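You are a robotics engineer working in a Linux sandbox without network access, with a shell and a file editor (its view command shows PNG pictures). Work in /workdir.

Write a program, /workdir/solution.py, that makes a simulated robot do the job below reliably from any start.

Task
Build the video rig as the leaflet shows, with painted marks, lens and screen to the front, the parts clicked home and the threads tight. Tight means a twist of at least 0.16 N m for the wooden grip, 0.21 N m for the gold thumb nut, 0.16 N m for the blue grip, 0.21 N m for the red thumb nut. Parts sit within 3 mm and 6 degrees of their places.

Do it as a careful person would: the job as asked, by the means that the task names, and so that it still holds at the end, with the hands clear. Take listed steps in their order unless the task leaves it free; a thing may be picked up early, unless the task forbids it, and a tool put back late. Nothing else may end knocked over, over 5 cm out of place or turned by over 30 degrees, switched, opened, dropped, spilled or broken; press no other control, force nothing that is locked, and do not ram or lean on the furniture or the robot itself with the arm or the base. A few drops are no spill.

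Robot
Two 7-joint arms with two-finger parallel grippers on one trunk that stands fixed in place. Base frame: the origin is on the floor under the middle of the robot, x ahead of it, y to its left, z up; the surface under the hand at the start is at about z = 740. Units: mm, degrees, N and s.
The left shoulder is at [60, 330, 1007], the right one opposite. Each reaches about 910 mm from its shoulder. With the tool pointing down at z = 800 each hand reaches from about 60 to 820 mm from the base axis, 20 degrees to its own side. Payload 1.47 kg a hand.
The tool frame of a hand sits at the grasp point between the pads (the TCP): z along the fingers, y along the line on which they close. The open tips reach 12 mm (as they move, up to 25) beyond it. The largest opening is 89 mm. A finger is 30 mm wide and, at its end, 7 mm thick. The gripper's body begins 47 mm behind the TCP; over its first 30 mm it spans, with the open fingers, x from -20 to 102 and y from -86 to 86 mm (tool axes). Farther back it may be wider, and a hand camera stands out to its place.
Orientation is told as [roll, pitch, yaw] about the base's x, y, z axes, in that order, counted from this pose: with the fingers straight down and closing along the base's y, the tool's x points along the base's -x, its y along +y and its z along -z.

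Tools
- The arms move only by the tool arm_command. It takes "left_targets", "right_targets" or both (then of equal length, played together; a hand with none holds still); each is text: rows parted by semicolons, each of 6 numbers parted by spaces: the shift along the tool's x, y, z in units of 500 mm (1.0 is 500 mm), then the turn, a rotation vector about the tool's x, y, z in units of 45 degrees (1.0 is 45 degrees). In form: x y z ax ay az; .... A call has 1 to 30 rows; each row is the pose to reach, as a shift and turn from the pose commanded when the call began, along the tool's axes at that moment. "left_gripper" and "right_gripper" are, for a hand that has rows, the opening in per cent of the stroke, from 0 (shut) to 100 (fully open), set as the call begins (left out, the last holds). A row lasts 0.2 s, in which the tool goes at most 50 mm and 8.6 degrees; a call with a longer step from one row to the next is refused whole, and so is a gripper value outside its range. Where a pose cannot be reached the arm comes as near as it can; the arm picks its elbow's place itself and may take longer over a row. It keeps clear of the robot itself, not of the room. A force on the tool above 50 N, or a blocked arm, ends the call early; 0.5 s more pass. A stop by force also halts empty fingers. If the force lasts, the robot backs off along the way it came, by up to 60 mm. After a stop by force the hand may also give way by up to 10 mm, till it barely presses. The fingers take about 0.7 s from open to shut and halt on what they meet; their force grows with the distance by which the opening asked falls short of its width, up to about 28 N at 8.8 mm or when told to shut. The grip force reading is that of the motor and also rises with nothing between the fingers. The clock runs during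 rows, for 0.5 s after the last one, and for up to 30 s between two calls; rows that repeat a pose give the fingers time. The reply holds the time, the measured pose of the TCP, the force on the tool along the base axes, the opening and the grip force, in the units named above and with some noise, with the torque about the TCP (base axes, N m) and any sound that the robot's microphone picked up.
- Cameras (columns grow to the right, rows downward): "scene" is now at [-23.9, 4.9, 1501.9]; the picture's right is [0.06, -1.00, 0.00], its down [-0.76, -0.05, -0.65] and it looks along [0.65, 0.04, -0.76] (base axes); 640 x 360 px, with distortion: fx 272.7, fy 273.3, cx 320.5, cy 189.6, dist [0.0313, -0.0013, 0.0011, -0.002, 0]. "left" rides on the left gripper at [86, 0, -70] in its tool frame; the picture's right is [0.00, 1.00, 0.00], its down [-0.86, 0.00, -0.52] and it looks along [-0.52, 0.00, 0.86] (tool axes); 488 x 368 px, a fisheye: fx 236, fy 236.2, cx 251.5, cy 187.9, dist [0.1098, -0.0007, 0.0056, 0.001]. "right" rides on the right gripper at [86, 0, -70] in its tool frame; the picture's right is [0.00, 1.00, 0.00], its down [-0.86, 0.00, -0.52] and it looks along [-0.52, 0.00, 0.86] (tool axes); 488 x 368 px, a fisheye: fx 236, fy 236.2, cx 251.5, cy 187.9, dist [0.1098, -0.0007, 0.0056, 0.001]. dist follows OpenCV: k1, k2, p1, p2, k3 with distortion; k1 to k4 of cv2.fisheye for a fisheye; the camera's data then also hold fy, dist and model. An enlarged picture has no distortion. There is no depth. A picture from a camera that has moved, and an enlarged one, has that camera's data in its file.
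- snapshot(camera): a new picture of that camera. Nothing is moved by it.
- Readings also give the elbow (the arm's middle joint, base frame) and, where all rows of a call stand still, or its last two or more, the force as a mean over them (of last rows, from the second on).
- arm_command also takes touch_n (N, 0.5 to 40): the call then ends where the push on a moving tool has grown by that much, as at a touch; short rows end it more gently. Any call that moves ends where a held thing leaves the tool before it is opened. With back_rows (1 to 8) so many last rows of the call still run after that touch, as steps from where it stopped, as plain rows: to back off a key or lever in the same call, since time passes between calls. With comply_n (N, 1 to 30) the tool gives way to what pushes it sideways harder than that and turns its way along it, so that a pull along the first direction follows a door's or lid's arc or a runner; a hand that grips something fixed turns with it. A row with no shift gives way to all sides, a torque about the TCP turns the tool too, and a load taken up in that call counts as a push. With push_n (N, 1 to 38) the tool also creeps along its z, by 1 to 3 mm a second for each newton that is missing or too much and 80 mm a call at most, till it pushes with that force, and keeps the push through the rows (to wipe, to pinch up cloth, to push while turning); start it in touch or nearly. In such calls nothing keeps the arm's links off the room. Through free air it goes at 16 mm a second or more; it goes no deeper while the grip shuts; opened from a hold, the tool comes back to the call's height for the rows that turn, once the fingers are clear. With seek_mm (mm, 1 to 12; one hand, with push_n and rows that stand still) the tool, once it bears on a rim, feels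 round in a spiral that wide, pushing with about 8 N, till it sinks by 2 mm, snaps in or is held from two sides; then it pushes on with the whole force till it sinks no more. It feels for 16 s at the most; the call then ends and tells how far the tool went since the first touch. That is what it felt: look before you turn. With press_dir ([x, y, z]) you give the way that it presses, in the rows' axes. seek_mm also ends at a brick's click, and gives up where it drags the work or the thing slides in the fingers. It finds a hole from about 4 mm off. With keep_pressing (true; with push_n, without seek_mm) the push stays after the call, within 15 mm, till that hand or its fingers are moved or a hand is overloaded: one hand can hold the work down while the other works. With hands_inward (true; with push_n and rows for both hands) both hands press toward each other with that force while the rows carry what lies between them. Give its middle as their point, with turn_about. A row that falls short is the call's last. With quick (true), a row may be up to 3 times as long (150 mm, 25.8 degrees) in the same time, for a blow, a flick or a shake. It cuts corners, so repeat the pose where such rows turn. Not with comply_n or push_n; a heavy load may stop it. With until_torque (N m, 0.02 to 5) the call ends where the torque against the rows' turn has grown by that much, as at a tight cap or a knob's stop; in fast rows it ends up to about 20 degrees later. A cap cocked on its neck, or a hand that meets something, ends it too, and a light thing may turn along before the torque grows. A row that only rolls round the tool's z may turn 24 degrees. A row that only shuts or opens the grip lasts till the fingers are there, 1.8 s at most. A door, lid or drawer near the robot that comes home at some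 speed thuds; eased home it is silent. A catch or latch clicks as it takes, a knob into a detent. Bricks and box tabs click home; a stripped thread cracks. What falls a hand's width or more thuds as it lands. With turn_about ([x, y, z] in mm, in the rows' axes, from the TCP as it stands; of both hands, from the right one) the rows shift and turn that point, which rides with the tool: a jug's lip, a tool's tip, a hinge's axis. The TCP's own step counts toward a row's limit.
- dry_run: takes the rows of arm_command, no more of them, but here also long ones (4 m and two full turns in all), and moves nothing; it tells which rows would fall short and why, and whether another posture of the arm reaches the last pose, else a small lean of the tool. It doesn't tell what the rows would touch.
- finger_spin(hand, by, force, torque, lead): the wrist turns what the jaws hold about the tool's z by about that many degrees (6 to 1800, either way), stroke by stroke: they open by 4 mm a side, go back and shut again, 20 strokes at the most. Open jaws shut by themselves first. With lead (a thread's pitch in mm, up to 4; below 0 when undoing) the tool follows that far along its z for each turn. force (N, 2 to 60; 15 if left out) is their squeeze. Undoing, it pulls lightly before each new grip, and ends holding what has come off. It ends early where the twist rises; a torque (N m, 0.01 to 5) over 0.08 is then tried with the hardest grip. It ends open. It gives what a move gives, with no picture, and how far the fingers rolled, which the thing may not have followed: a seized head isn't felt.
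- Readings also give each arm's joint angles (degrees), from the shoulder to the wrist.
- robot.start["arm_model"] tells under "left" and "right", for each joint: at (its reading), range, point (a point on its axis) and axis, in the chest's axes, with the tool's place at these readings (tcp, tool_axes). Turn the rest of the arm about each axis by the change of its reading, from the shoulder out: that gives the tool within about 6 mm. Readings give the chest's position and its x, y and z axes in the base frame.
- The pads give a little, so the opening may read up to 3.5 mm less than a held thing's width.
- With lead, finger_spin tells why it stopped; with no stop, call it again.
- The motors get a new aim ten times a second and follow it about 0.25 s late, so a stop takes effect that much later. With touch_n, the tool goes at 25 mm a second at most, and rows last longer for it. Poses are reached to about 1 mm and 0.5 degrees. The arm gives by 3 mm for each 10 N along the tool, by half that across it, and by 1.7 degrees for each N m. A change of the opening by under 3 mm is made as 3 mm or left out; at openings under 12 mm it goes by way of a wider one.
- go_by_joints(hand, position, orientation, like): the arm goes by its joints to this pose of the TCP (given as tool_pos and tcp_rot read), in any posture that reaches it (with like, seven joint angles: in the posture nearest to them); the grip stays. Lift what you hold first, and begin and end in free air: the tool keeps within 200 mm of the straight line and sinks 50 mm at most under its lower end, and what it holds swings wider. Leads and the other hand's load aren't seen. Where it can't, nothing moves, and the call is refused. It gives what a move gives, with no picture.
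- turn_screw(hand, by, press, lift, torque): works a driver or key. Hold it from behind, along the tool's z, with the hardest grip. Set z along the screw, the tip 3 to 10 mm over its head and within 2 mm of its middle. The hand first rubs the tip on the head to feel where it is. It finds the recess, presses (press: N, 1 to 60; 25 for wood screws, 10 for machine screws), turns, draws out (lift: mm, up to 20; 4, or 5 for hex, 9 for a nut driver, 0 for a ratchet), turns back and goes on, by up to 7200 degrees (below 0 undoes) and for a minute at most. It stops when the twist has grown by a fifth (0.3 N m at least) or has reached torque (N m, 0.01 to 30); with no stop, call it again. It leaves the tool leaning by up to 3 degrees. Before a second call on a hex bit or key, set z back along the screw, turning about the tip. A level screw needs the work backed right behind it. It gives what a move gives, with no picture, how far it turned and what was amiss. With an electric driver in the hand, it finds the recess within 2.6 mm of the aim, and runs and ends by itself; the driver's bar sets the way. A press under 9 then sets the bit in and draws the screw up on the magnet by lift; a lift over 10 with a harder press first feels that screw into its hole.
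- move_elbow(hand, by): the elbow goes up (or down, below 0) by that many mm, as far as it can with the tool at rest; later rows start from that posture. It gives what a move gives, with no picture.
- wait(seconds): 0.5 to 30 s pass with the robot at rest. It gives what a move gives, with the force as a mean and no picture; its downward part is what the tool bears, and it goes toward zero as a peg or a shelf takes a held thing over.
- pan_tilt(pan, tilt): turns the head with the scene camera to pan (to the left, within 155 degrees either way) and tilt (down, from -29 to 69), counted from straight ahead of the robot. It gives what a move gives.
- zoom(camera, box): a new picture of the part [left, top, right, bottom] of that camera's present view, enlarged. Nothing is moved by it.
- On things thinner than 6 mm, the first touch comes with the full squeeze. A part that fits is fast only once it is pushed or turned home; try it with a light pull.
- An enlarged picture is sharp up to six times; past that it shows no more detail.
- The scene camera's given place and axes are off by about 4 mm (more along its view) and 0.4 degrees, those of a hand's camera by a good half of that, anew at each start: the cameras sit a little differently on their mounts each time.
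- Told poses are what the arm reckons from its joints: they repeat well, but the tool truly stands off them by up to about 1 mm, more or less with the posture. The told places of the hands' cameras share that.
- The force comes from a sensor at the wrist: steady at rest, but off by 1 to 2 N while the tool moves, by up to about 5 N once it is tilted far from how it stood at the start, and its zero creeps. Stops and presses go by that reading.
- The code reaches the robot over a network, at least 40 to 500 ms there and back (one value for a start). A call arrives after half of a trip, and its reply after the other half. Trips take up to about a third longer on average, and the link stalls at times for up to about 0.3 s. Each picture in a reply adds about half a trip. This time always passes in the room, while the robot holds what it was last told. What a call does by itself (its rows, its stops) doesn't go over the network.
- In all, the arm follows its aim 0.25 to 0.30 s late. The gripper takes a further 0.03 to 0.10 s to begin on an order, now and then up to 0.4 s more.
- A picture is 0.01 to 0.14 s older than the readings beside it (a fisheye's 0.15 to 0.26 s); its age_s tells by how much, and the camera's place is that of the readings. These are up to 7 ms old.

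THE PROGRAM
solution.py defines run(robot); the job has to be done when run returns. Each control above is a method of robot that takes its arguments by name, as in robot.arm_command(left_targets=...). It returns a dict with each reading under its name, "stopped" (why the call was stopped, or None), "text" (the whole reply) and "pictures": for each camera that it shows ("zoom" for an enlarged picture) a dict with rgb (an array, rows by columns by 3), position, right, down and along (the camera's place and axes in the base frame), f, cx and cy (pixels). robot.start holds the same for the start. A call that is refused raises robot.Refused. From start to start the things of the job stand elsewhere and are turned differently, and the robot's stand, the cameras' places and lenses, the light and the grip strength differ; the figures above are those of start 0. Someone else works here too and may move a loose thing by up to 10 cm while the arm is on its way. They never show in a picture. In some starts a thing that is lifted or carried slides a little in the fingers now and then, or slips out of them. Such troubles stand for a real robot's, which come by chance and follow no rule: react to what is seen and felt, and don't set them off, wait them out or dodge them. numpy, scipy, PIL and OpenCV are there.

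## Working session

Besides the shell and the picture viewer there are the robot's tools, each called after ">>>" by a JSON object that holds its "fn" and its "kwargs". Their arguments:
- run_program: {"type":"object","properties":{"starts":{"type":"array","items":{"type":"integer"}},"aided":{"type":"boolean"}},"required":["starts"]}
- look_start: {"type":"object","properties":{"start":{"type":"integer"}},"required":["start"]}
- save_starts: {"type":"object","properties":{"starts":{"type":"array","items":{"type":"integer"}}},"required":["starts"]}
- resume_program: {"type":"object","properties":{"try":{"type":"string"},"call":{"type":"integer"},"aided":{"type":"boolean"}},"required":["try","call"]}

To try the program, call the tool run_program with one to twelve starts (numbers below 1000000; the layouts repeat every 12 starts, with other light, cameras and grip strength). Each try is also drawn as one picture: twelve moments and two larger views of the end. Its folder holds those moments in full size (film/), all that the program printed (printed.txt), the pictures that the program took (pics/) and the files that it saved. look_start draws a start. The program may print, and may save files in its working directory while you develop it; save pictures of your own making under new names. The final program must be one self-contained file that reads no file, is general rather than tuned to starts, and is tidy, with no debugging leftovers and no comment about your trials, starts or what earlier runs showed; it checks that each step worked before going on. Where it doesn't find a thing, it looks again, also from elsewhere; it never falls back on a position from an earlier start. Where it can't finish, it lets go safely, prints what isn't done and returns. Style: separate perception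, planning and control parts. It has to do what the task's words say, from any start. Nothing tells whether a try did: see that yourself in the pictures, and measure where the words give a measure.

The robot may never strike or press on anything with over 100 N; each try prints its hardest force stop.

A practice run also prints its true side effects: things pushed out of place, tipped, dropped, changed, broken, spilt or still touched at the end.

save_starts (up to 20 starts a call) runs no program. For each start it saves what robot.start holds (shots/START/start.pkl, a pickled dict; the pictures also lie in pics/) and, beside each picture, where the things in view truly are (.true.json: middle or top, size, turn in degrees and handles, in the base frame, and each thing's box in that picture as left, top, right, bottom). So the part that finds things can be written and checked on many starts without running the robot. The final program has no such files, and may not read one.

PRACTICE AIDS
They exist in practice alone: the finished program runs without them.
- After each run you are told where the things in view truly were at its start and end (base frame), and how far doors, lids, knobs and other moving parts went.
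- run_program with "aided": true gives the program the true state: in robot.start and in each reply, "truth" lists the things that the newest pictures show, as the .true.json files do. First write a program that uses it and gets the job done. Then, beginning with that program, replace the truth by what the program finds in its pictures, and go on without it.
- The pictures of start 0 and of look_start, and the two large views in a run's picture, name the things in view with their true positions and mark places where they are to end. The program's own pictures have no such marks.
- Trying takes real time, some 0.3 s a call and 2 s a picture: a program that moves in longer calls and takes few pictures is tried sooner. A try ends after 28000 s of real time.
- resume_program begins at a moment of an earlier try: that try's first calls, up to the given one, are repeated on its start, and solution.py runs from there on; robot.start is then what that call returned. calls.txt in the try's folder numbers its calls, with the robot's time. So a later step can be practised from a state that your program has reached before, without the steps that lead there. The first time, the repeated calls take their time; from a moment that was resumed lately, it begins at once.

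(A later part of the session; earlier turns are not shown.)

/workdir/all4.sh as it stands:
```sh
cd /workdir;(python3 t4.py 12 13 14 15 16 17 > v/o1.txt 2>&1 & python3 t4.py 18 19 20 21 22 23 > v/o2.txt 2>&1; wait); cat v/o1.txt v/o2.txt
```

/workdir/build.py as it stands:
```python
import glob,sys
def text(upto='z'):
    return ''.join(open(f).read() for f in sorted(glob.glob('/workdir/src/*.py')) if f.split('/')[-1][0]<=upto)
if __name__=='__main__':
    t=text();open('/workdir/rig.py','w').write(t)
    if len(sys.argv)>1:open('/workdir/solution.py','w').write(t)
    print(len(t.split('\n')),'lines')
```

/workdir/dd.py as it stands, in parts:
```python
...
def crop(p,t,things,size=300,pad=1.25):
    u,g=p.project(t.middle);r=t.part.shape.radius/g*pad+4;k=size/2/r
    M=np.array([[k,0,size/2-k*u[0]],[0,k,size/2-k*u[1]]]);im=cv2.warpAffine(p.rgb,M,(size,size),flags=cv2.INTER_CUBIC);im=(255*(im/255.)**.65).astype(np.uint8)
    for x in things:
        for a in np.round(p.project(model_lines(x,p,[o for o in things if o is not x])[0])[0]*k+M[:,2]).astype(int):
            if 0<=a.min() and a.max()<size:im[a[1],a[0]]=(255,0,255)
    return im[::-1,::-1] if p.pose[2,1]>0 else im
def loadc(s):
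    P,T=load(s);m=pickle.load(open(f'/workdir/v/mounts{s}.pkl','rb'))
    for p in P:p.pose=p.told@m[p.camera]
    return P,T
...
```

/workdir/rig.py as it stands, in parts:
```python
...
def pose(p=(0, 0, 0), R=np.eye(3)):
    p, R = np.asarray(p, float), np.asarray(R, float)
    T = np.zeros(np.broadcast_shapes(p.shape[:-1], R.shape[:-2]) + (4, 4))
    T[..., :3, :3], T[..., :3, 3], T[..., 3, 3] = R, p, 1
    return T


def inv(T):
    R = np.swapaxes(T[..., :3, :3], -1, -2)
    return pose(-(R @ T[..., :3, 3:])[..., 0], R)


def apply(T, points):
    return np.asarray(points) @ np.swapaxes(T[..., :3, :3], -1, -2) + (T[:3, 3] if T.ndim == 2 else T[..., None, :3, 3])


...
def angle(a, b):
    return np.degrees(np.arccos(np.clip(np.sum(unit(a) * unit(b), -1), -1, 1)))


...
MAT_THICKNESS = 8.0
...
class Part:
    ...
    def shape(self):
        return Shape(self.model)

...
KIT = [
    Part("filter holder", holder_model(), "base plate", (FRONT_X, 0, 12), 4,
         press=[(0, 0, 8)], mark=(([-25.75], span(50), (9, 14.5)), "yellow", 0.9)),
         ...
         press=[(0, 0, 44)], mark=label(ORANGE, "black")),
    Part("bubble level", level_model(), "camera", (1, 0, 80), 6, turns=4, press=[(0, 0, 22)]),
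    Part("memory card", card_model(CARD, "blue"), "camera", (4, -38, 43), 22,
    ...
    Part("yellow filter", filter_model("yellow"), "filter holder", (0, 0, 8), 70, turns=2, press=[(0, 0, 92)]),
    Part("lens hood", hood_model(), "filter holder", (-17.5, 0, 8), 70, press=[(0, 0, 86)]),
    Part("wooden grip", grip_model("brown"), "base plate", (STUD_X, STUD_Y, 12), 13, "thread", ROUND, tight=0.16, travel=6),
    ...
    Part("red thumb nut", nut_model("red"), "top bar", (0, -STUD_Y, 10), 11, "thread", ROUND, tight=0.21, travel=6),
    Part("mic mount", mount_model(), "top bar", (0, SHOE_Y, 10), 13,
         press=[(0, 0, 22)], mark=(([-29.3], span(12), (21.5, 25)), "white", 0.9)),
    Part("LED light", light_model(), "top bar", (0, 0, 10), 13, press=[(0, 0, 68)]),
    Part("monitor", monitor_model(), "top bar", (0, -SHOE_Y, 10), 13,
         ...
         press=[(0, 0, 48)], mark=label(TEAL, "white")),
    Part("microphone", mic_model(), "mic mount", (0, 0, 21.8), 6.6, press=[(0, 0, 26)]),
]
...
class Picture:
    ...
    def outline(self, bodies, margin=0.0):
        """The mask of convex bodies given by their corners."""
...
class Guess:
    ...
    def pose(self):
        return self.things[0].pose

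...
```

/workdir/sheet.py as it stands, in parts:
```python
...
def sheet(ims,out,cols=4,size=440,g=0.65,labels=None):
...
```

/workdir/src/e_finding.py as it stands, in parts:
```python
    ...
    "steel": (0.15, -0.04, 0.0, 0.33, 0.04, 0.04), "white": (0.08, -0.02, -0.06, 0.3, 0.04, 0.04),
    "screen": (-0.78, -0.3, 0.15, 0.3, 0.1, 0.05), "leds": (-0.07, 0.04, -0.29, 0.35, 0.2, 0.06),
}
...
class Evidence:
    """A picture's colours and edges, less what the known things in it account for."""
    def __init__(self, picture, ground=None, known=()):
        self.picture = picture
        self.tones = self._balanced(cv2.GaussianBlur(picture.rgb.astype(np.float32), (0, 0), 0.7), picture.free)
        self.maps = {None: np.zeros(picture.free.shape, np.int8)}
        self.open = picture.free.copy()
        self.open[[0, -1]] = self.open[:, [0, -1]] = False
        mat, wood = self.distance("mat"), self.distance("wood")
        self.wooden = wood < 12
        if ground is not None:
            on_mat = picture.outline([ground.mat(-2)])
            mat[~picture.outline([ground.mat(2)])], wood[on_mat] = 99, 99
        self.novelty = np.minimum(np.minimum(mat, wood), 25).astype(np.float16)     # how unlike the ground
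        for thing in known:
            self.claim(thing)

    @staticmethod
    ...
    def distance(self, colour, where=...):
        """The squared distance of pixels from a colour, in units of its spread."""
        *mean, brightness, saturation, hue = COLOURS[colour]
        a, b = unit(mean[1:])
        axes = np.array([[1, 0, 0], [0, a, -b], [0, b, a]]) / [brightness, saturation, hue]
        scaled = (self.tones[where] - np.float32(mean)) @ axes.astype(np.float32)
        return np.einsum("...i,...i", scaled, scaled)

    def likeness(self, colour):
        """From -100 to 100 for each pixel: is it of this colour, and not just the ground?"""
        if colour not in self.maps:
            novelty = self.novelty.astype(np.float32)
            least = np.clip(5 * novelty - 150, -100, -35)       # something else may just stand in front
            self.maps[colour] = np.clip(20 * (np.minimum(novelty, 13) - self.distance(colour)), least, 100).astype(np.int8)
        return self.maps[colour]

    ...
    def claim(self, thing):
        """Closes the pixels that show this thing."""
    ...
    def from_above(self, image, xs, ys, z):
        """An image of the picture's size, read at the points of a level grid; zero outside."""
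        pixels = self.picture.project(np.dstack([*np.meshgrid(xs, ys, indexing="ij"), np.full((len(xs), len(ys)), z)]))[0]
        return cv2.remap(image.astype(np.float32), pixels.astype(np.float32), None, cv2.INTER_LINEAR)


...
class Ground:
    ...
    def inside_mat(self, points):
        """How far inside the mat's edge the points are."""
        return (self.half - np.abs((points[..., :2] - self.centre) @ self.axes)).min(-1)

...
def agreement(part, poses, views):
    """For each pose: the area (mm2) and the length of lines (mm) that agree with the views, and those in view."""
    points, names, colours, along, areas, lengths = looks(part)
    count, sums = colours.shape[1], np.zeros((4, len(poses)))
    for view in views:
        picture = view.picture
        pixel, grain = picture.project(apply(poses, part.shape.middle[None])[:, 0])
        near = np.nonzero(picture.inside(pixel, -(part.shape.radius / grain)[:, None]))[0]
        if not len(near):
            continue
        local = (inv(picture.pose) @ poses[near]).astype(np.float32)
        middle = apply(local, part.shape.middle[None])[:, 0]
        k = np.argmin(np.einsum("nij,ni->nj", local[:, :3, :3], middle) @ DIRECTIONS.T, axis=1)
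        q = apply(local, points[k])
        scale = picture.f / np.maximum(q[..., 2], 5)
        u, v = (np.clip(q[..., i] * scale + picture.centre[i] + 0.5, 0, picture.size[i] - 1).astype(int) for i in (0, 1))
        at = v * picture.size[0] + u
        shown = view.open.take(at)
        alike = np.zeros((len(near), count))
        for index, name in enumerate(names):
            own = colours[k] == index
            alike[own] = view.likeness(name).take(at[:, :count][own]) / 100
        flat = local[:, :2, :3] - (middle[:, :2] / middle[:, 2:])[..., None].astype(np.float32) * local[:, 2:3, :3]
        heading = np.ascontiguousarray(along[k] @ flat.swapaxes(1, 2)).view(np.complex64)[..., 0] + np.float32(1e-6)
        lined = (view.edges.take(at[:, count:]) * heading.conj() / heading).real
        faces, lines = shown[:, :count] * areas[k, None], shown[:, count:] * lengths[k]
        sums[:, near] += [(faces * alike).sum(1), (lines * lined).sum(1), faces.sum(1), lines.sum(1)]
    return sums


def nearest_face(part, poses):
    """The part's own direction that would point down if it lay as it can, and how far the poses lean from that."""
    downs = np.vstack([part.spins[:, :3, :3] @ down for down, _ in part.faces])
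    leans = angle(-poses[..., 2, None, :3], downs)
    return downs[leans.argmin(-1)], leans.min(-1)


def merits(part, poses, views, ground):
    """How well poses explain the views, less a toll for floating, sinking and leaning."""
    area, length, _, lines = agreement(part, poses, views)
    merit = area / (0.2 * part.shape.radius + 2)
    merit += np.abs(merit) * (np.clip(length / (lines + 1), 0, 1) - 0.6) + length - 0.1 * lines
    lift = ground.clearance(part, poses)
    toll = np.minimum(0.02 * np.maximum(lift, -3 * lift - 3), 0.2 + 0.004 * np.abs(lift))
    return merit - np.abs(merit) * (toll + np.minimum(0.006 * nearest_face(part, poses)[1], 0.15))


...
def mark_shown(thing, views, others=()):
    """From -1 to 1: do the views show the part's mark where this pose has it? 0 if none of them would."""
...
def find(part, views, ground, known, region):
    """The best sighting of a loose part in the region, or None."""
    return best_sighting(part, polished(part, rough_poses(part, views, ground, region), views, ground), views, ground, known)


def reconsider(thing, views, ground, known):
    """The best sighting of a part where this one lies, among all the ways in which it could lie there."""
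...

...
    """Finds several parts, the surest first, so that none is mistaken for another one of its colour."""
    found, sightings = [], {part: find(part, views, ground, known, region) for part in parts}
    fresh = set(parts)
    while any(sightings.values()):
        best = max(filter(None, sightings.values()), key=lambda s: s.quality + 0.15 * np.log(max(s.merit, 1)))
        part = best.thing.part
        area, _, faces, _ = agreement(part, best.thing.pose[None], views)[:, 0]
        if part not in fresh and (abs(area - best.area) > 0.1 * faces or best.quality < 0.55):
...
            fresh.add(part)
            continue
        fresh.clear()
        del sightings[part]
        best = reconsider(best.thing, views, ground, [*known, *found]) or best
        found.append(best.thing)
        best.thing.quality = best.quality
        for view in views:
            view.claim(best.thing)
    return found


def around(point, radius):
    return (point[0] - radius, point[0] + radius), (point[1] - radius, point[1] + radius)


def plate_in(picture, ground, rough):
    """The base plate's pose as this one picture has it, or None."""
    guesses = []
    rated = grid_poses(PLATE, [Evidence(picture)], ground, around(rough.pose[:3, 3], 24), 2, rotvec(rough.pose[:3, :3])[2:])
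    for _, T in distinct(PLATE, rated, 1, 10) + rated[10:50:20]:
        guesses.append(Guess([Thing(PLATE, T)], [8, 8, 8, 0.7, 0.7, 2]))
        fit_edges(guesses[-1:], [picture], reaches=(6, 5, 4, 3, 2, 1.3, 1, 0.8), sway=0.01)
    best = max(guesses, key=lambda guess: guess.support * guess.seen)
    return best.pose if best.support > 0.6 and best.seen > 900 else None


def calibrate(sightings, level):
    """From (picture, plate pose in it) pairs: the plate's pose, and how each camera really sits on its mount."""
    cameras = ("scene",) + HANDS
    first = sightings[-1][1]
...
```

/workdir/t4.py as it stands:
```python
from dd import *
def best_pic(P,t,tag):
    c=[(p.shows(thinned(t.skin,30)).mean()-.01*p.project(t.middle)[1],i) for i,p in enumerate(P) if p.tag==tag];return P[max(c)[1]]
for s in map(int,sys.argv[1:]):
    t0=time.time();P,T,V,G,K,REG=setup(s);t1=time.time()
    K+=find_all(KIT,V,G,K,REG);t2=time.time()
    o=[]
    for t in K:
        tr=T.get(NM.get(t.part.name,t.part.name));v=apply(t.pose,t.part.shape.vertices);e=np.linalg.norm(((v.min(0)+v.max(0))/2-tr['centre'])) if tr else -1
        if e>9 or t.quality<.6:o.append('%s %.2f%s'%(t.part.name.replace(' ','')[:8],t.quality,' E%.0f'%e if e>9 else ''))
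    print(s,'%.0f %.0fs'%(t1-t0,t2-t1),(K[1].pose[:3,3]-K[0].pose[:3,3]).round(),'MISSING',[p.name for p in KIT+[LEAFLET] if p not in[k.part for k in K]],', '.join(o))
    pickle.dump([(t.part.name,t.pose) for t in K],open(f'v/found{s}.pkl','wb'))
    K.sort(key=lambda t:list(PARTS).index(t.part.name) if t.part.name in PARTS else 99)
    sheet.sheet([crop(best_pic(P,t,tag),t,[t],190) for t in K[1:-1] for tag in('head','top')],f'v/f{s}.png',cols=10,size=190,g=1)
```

View /workdir/v/a.png

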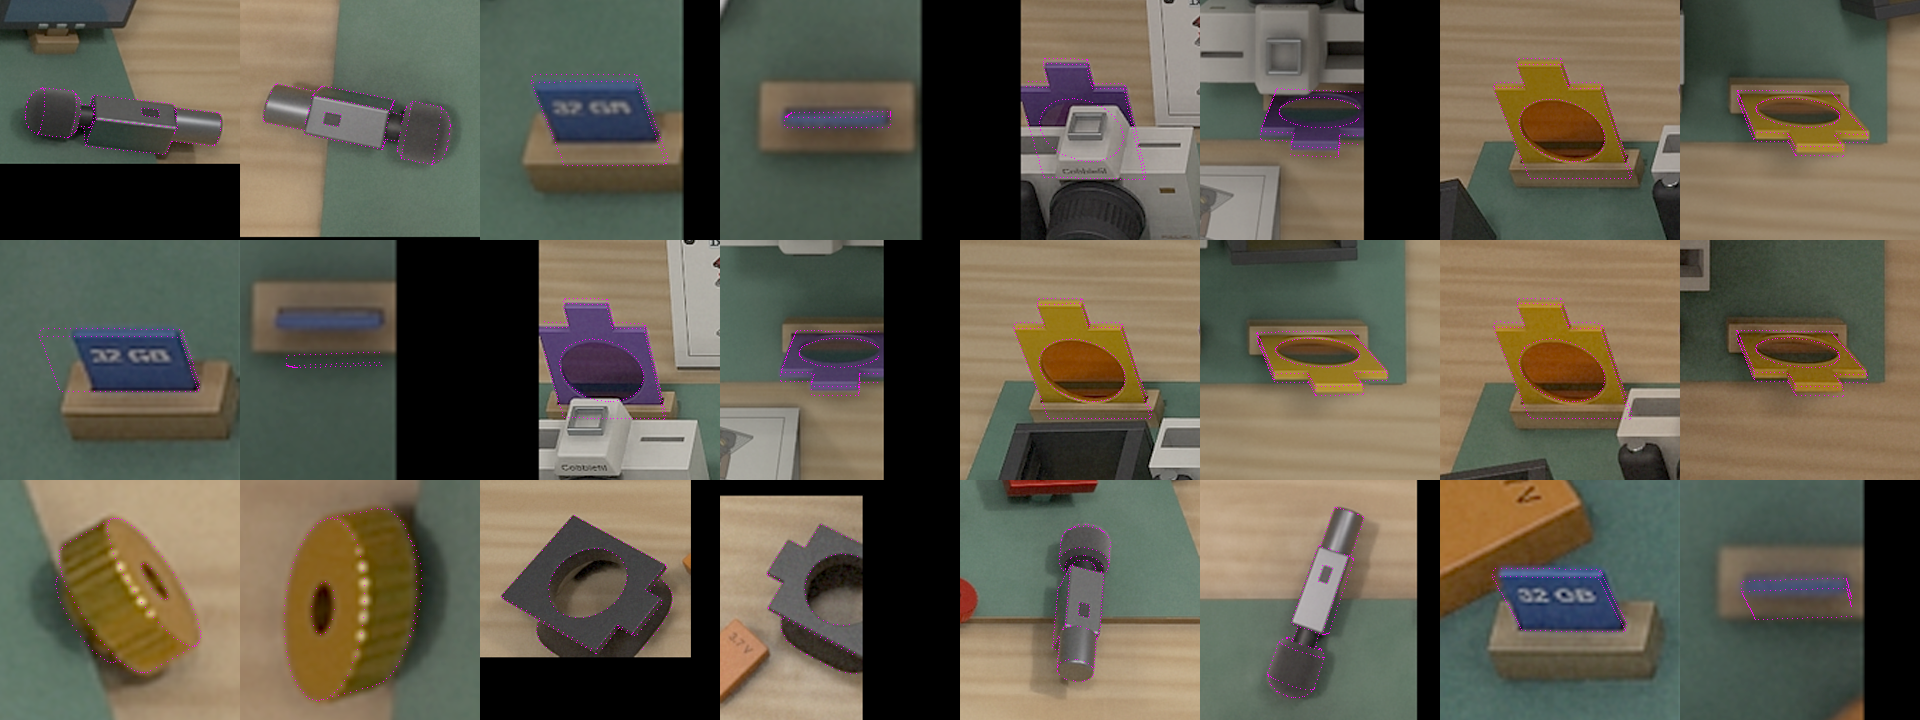

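```bash
cd /workdir; python3 - <<'E'
s=open('src/e_finding.py').read()
s=s.replace('''        self.open = picture.free.copy()
        self.open[[0, -1]] = self.open[:, [0, -1]] = False
        mat, wood = self.distance("mat"), self.distance("wood")
        self.wooden = wood < 12
        if ground is not None:
            on_mat = picture.outline([ground.mat(-2)])
            mat[~picture.outline([ground.mat(2)])], wood[on_mat] = 99, 99
''','''        self.open = picture.free.copy()
        self.open[[0, -1]] = self.open[:, [0, -1]] = False
        mat, wood = self.distance("mat"), self.distance("wood")
        self.wooden, self.stands = wood < 12, np.zeros_like(self.open)
        if ground is not None:
            on_mat = picture.outline([ground.mat(-2)])
            mat[~picture.outline([ground.mat(2)])], wood[on_mat] = 99, 99
            stands = on_mat & (self.distance("stand") < np.minimum(np.minimum(self.distance("brown"), mat), 8))
            self.stands = cv2.morphologyEx(stands.view(np.uint8), cv2.MORPH_OPEN, np.ones((3, 3))) > 0
            picture.free = picture.free & (cv2.erode(self.stands.view(np.uint8), np.ones((5, 5))) == 0)
''').replace('''            self.maps[colour] = np.clip(20 * (np.minimum(novelty, 13) - self.distance(colour)), least, 100).astype(np.int8)
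''','''            alike = np.clip(20 * (np.minimum(novelty, 13) - self.distance(colour)), least, 100)
            self.maps[colour] = np.where(self.stands, np.maximum(alike, -10), alike).astype(np.int8)
''').replace('''    "screen": (''','''    "stand": (-0.3, 0.12, -0.33, 0.35, 0.07, 0.07), "screen": (''')
s=s.replace('''    return merit - np.abs(merit) * (toll + np.minimum(0.006 * nearest_face(part, poses)[1], 0.15))''','''    toll += np.minimum(0.006 * nearest_face(part, poses)[1], 0.15) + 0.05 * (poses[:, 2, 2] < 0.9)
    return merit - np.abs(merit) * toll''')
a=s.index('def find_all');b=s.index('def around')
s=s[:a]+'''def find_all(parts, views, ground, known, region):
    """Finds several parts, the surest first, so that none is mistaken for another one of its colour."""
    found, sightings, fresh = [], dict.fromkeys(parts), set()
    while sightings:
        best = max(filter(None, sightings.values()), key=lambda s: s.quality + 0.15 * np.log(max(s.merit, 1)), default=None)
        doubtful = [part for part in sightings if part not in fresh]
        if best is not None:
            area, _, faces, _ = agreement(best.thing.part, best.thing.pose[None], views)[:, 0]
            changed = abs(area - best.area) > 0.1 * faces or best.quality < 0.55
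            doubtful = [part for part in doubtful if part is best.thing.part and changed]
        for part in doubtful:
            sightings[part] = find(part, views, ground, [*known, *found], region)
        fresh.update(doubtful)
        if doubtful:
            continue
        if best is None:
            break
        del sightings[best.thing.part]
        fresh.clear()
        best = reconsider(best.thing, views, ground, [*known, *found]) or best
        best.thing.quality = best.quality
        found.append(best.thing)
        for view in views:
            view.claim(best.thing)
    return found


def find_clutter(views, ground, region, pitch=3.0):
    """Points on whatever else stands about: where no view shows the ground, and some show something unknown."""
    xs, ys = (np.arange(low, high, pitch) for low, high in region)
    grid = np.dstack(np.meshgrid(xs, ys, indexing="ij"))
    floor, standing, points = ground.height(grid), True, []
    for height in (4, 9, 14, 22, 32, 44, 58, 74):
        bare, strange = 0, 0
        for view in views:
            odd = (view.novelty > 16) | view.stands & (height < 16)
            layers = np.dstack([view.open & (~odd | view.stands & (height > 16)), view.open & odd])
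            on_table, on_mat = (view.from_above(layers, xs, ys, ground.level + height + extra) for extra in (0, MAT_THICKNESS))
            seen = np.where((floor > ground.level)[..., None], on_mat, on_table) > 0.6
            bare, strange = bare + seen[..., 0], strange + seen[..., 1]
        standing = standing & (bare == 0) & (strange > 1)
        if height == 4:
            standing = cv2.morphologyEx(standing.view(np.uint8), cv2.MORPH_OPEN, np.ones((2, 2)), anchor=(0, 0)) > 0
        points.append(np.c_[grid[standing], floor[standing] + height + 2])
    return np.vstack(points)


'''+s[b:]
s=s.replace("cv2.morphologyEx(standing.view(np.uint8), cv2.MORPH_OPEN, np.ones((2, 2)), anchor=(0, 0)) > 0","standing & (cv2.blur(standing.astype(np.float32), (3, 3)) > 0.4)")
open('src/e_finding.py','w').write(s)
s=open('t4.py').read()
s=s.replace("    o=[]\n","""    o=[];C=find_clutter(V,G,((260,1000),(-800,800)));pickle.dump((G,C),open(f'v/ground{s}.pkl','wb'))
    im=np.zeros((740,1600,3),np.uint8)
    for q in C:cv2.circle(im,(int(800-q[1]),int(1000-q[0])),2,(int(255-3*(q[2]-740)),120,int(3*(q[2]-740))),-1)
    for t in K:
        for q in t.skin:
            if q[0]<1000:im[int(1000-q[0]),int(800-q[1])]=(0,255,0)
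    cv2.imwrite(f'v/c{s}.png',im)
""",1);open('t4.py','w').write(s)
E
python3 build.py; timeout 570 sh all4.sh
```

```text
1234 lines
12 8 53s [143.  -0.  -9.] MISSING [] purplefi 0.57, yellowfi 0.56
13 5 56s [148.   1.  -9.] MISSING [] yellowfi 0.47
14 5 52s [147.   1. -10.] MISSING [] memoryca 0.54
15 5 54s [144. -28. -10.] MISSING [] 
16 5 44s [141.  -1.  -9.] MISSING [] 
17 4 42s [145.  -0. -10.] MISSING [] micropho 0.59, memoryca 0.57
18 7 64s [146.  12.  -9.] MISSING [] yellowfi 0.51, micropho 0.56, memoryca 0.57
19 5 51s [148.  -1. -10.] MISSING [] purplefi 0.46, memoryca 0.59
20 5 49s [146.  -0.  -9.] MISSING [] yellowfi 0.54, memoryca 0.55 E13, purplefi 0.47
21 6 49s [150.  13.  -9.] MISSING [] memoryca 0.47
22 4 53s [142.   2.  -9.] MISSING [] micropho 0.59, memoryca 0.49
23 4 45s [141.  -2.  -9.] MISSING [] yellowfi 0.57, purplefi 0.55, memoryca 0.52 E10
```

View /workdir/v/c13.png

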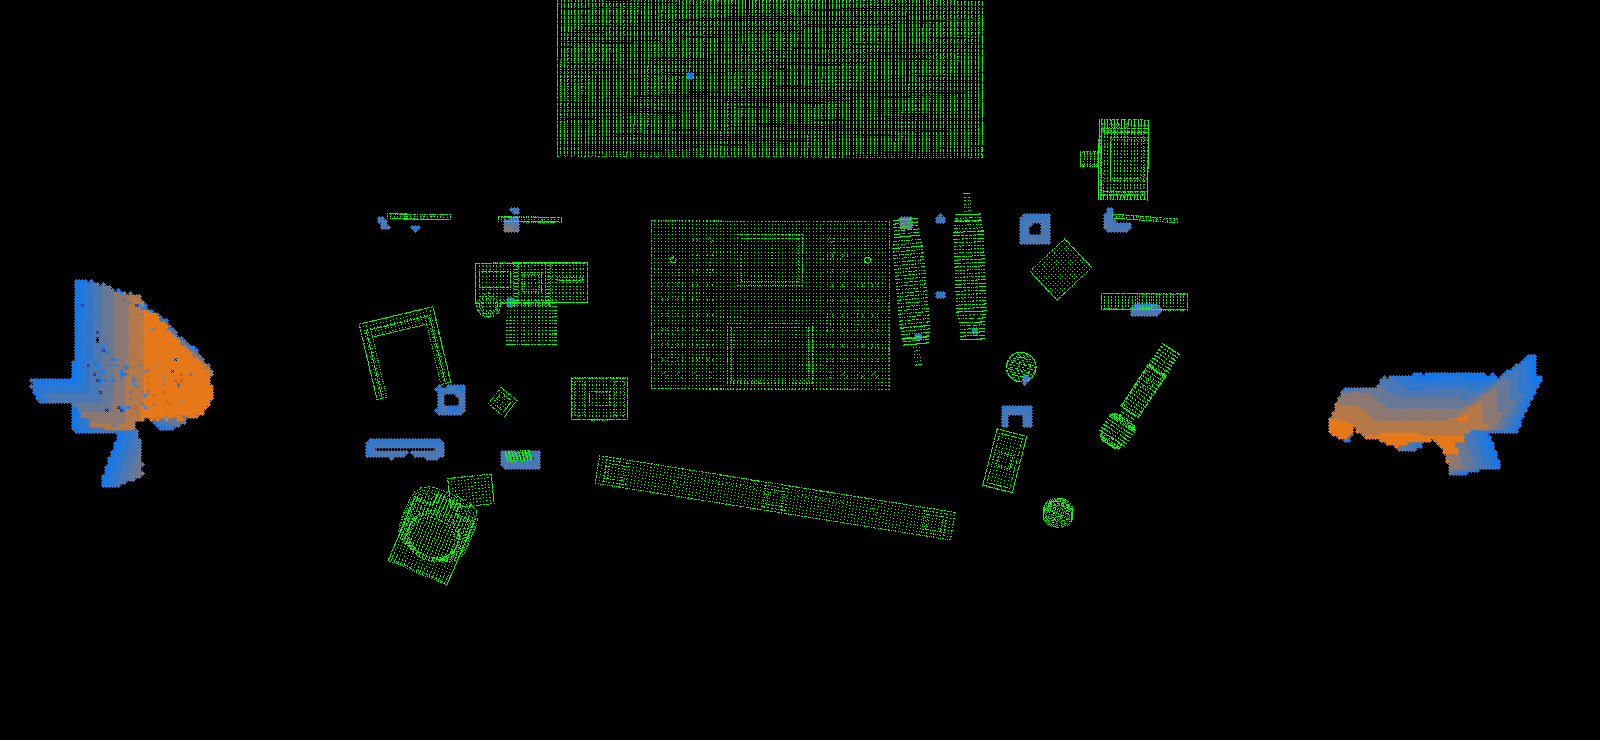

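```bash
cd /workdir; python3 - <<'E'
s=open('src/e_finding.py').read()
s=s.replace('''        self.open = picture.free.copy()
        self.open[[0, -1]] = self.open[:, [0, -1]] = False
        mat, wood = self.distance("mat"), self.distance("wood")
        self.wooden, self.stands = wood < 12, np.zeros_like(self.open)
''','''        mat, wood = self.distance("mat"), self.distance("wood")
        self.wooden, self.stands = wood < 12, np.zeros_like(picture.free)
''').replace('''            picture.free = picture.free & (cv2.erode(self.stands.view(np.uint8), np.ones((5, 5))) == 0)
''','''            picture.free = picture.free & (cv2.dilate(self.stands.view(np.uint8), np.ones((5, 5))) == 0)
        self.open = picture.free.copy()
        self.open[[0, -1]] = self.open[:, [0, -1]] = False
''').replace('''            alike = np.clip(20 * (np.minimum(novelty, 13) - self.distance(colour)), least, 100)
            self.maps[colour] = np.where(self.stands, np.maximum(alike, -10), alike).astype(np.int8)
''','''            self.maps[colour] = np.clip(20 * (np.minimum(novelty, 13) - self.distance(colour)), least, 100).astype(np.int8)
''')
a=s.index('def find_clutter');b=s.index('def around')
s=s[:a]+'''def find_clutter(views, ground, known, region, pitch=3.0):
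    """Points on whatever else stands about: where no view shows the ground, and some show a stand or something unknown."""
    xs, ys = (np.arange(low, high, pitch) for low, high in region)
    grid = np.dstack(np.meshgrid(xs, ys, indexing="ij"))
    floor, standing, points = ground.height(grid), True, []
    for height in (5, 10, 15, 23, 33, 45, 59, 75):
        bare, strange = 0, 0
        for view in views:
            odd, low = view.novelty > 16, height < 16
            layers = np.dstack([view.open & ~odd | view.stands & (not low), view.open & odd, view.stands & low])
            on_table, on_mat = (view.from_above(layers, xs, ys, ground.level + height + extra) for extra in (0, MAT_THICKNESS))
            seen = np.where((floor > ground.level)[..., None], on_mat, on_table) > 0.6
            bare, strange = bare + seen[..., 0], strange + seen[..., 1] + 2 * seen[..., 2]
        standing = standing & (bare == 0) & (strange > 1)
        standing &= cv2.blur(standing.astype(np.float32), (3, 3)) > 0.3
        points.append(np.c_[grid[standing], floor[standing] + height])
    points = np.vstack(points)
    for thing in known:
        points = points[thing.part.shape.distance(apply(inv(thing.pose), points)) > 3]
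    return points


'''+s[b:]
open('src/e_finding.py','w').write(s)
s=open('t4.py').read().replace('find_clutter(V,G,','find_clutter(V,G,K,');open('t4.py','w').write(s)
E
python3 build.py; timeout 570 sh all4.sh; python3 -c "
import cv2,numpy as np
cv2.imwrite('v/a.png',np.vstack([cv2.imread(f'v/c{s}.png')[80:660,250:1350] for s in (20,23)]))"
```

```text
1235 lines
12 6 45s [143.  -0.  -9.] MISSING [] yellowfi 0.58
13 5 47s [148.  -0.  -9.] MISSING [] yellowfi 0.49, memoryca 0.50
14 7 61s [147.   1. -10.] MISSING [] 
15 5 59s [146. -39.  -9.] MISSING [] 
16 5 43s [141.  -0.  -9.] MISSING [] 
17 4 43s [145.  -0. -10.] MISSING [] 
18 7 52s [146.  12.  -9.] MISSING [] yellowfi 0.55, micropho 0.56
19 5 46s [148.  -1. -10.] MISSING [] yellowfi 0.51
20 5 65s [146.  -0.  -9.] MISSING [] yellowfi 0.53, purplefi 0.45
21 8 47s [147.  13.  -8.] MISSING [] 
22 5 50s [142.   2.  -9.] MISSING [] memoryca 0.57
23 4 50s [141.  -2.  -9.] MISSING [] yellowfi 0.41
```

View /workdir/v/a.png

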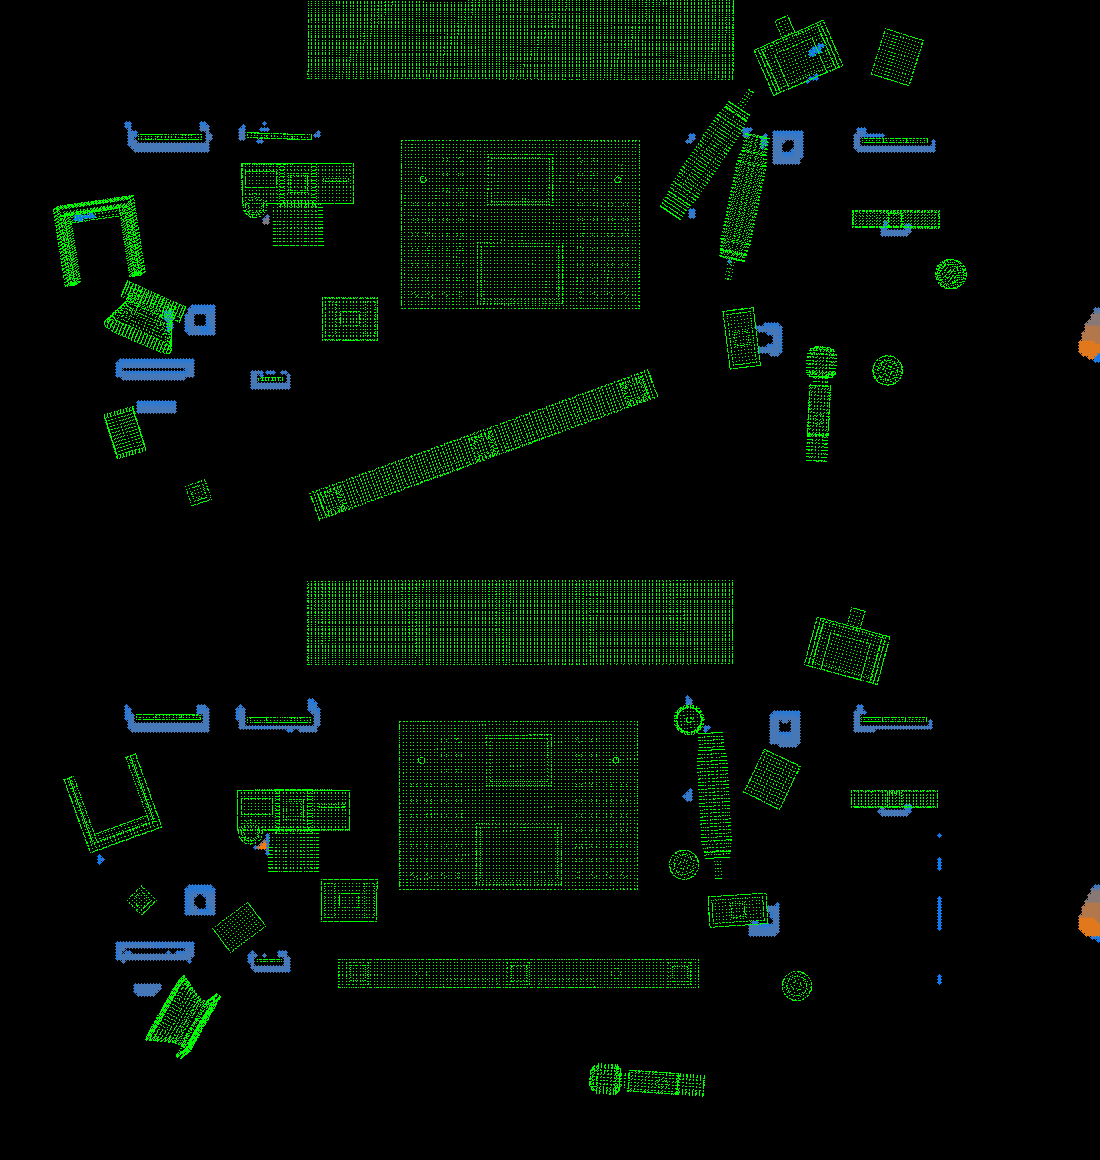

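```bash
cd /workdir; python3 - <<'E'
s=open('src/e_finding.py').read()
a=s.index('def find_clutter');b=s.index('def around')
s=s[:a]+'''def find_clutter(views, ground, known, region, pitch=3.0):
    """Points on the stands, and on any unknown thing: where no view shows the ground and some show something else."""
    xs, ys = (np.arange(low, high, pitch) for low, high in region)
    grid = np.dstack(np.meshgrid(xs, ys, indexing="ij"))
    floor, stands, strangers, points = ground.height(grid), True, True, []
    for height in (5, 10, 15, 23, 33, 45, 59, 75):
        counts = 0
        for view in views:
            layers = np.dstack([view.open & (view.novelty <= 16), view.open & (view.novelty > 16), view.stands])
            on_table, on_mat = (view.from_above(layers, xs, ys, ground.level + height + extra) for extra in (0, MAT_THICKNESS))
            counts = counts + (np.where((floor > ground.level)[..., None], on_mat, on_table) > 0.6)
        bare, strange, wooden = np.moveaxis(counts, 2, 0)
        stands = stands & (bare == 0) & (wooden > 0) & (height < 16) & (ground.inside_mat(grid) > 3)
        stands &= cv2.blur(stands.astype(np.float32), (3, 3)) > 0.3
        strangers = strangers & (bare == 0) & (strange > 1)
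        strangers = cv2.morphologyEx(strangers.view(np.uint8), cv2.MORPH_OPEN, np.ones((5, 5))) > 0
        points.append(np.c_[grid[stands | strangers], floor[stands | strangers] + height])
    points = np.vstack(points)
    for thing in known:
        points = points[thing.part.shape.distance(apply(inv(thing.pose), points)) > 3]
    return points


'''+s[b:]
s=s.replace("faces, lines = shown[:, :count] * areas[k, None], shown[:, count:] * lengths[k]","faces = shown[:, :count] * areas[k, None] * np.not_equal(names, None)[colours[k]]\n        lines = shown[:, count:] * lengths[k]")
open('src/e_finding.py','w').write(s)
E
python3 build.py; timeout 570 sh all4.sh; cat > t8.py <<'E'
from dd import *
from t4 import best_pic
ims=[]
for s in range(12,24):
    P,T=loadc(s);K={t.part.name:t for t in found(s)};V=[Evidence(p) for p in P if p.tag!='plate']
    print(s,*['%s %.1f/%.0f'%(n.replace(' ','')[:6],mark_shown(t,V,[o for o in K.values() if o is not t]),angle(t.pose[:3,2],Z)) for n,t in K.items() if t.part.mark])
    for n in('mic mount','LED light','microphone','lens hood','bubble level','filter holder'):ims+=[crop(best_pic(P,K[n],tag),K[n],[K[n]],160,1.05) for tag in('head','top')]
sheet.sheet(ims[:72],'v/a.png',cols=12,size=160,g=1);sheet.sheet(ims[72:],'v/b.png',cols=12,size=160,g=1)
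E
python3 t8.py
```

```text
1237 lines
12 5 47s [143.  -0.  -9.] MISSING [] 
13 5 51s [148.  -0.  -9.] MISSING [] memoryca 0.50
14 4 55s [147.   1. -10.] MISSING [] 
15 5 55s [146. -39.  -9.] MISSING [] 
16 6 53s [141.  -0.  -9.] MISSING [] 
17 5 44s [145.  -0. -10.] MISSING [] 
18 6 52s [146.  12.  -9.] MISSING [] micropho 0.56
19 5 48s [148.  -1. -10.] MISSING [] 
20 4 50s [146.  -0.  -9.] MISSING [] purplefi 0.55
21 5 46s [147.  13.  -8.] MISSING [] 
22 4 64s [142.   2.  -9.] MISSING [] memoryca 0.57
23 5 47s [141.  -2.  -9.] MISSING [] yellowfi 0.57
12 topbar 0.9/0 releas 0.6/0 filter 0.0/90 tealba 0.8/90 micmou 0.6/4 orange 0.4/90 monito 0.6/1 memory 0.6/0
13 releas 0.6/1 filter 0.0/90 tealba 0.8/90 micmou 0.6/0 monito 0.6/1 topbar 0.9/0 orange 0.8/89 memory 0.6/0
14 filter 0.0/79 tealba 0.8/90 orange 0.4/90 micmou 0.6/0 releas 0.0/1 monito 0.6/1 topbar 0.9/0 memory 0.6/0
15 releas 0.6/0 filter 0.7/0 micmou 0.5/1 orange 0.8/91 tealba 0.0/90 monito 0.6/1 topbar 0.9/6 memory 0.6/7
16 topbar 0.9/0 releas 0.6/0 micmou 0.0/0 tealba 0.8/89 orange 0.0/90 filter 0.0/90 monito 0.6/2 memory 0.6/3
17 filter 0.0/90 releas 0.6/0 orange 0.7/90 topbar 0.9/0 micmou 0.0/0 tealba 0.7/0 monito 0.6/2 memory 0.6/0
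18 filter 0.0/89 releas 0.6/0 orange 0.6/90 micmou 0.0/1 monito 0.6/1 tealba 0.7/90 memory 0.6/2 topbar 0.9/3
19 topbar 0.9/17 releas 0.6/0 orange 0.9/90 tealba 0.8/90 filter 0.2/90 micmou 0.0/0 monito 0.6/1 memory 0.6/5
20 releas 0.7/2 filter 0.1/93 micmou 0.0/0 orange 0.6/76 tealba 0.0/90 monito 0.6/2 topbar 0.9/5 memory 0.6/0
21 releas 0.6/0 filter 0.0/90 micmou 0.6/0 topbar 0.8/3 tealba 0.8/90 orange 0.6/0 monito 0.6/1 memory 0.0/0
22 orange -0.1/90 releas 0.4/0 micmou 0.0/0 tealba 0.8/90 monito 0.6/1 topbar 0.9/0 memory 0.6/0 filter 0.0/89
23 topbar 0.9/0 filter 0.0/90 releas 0.6/0 micmou 0.0/0 orange -0.2/90 tealba 0.8/89 monito 0.6/1 memory 0.6/0
```

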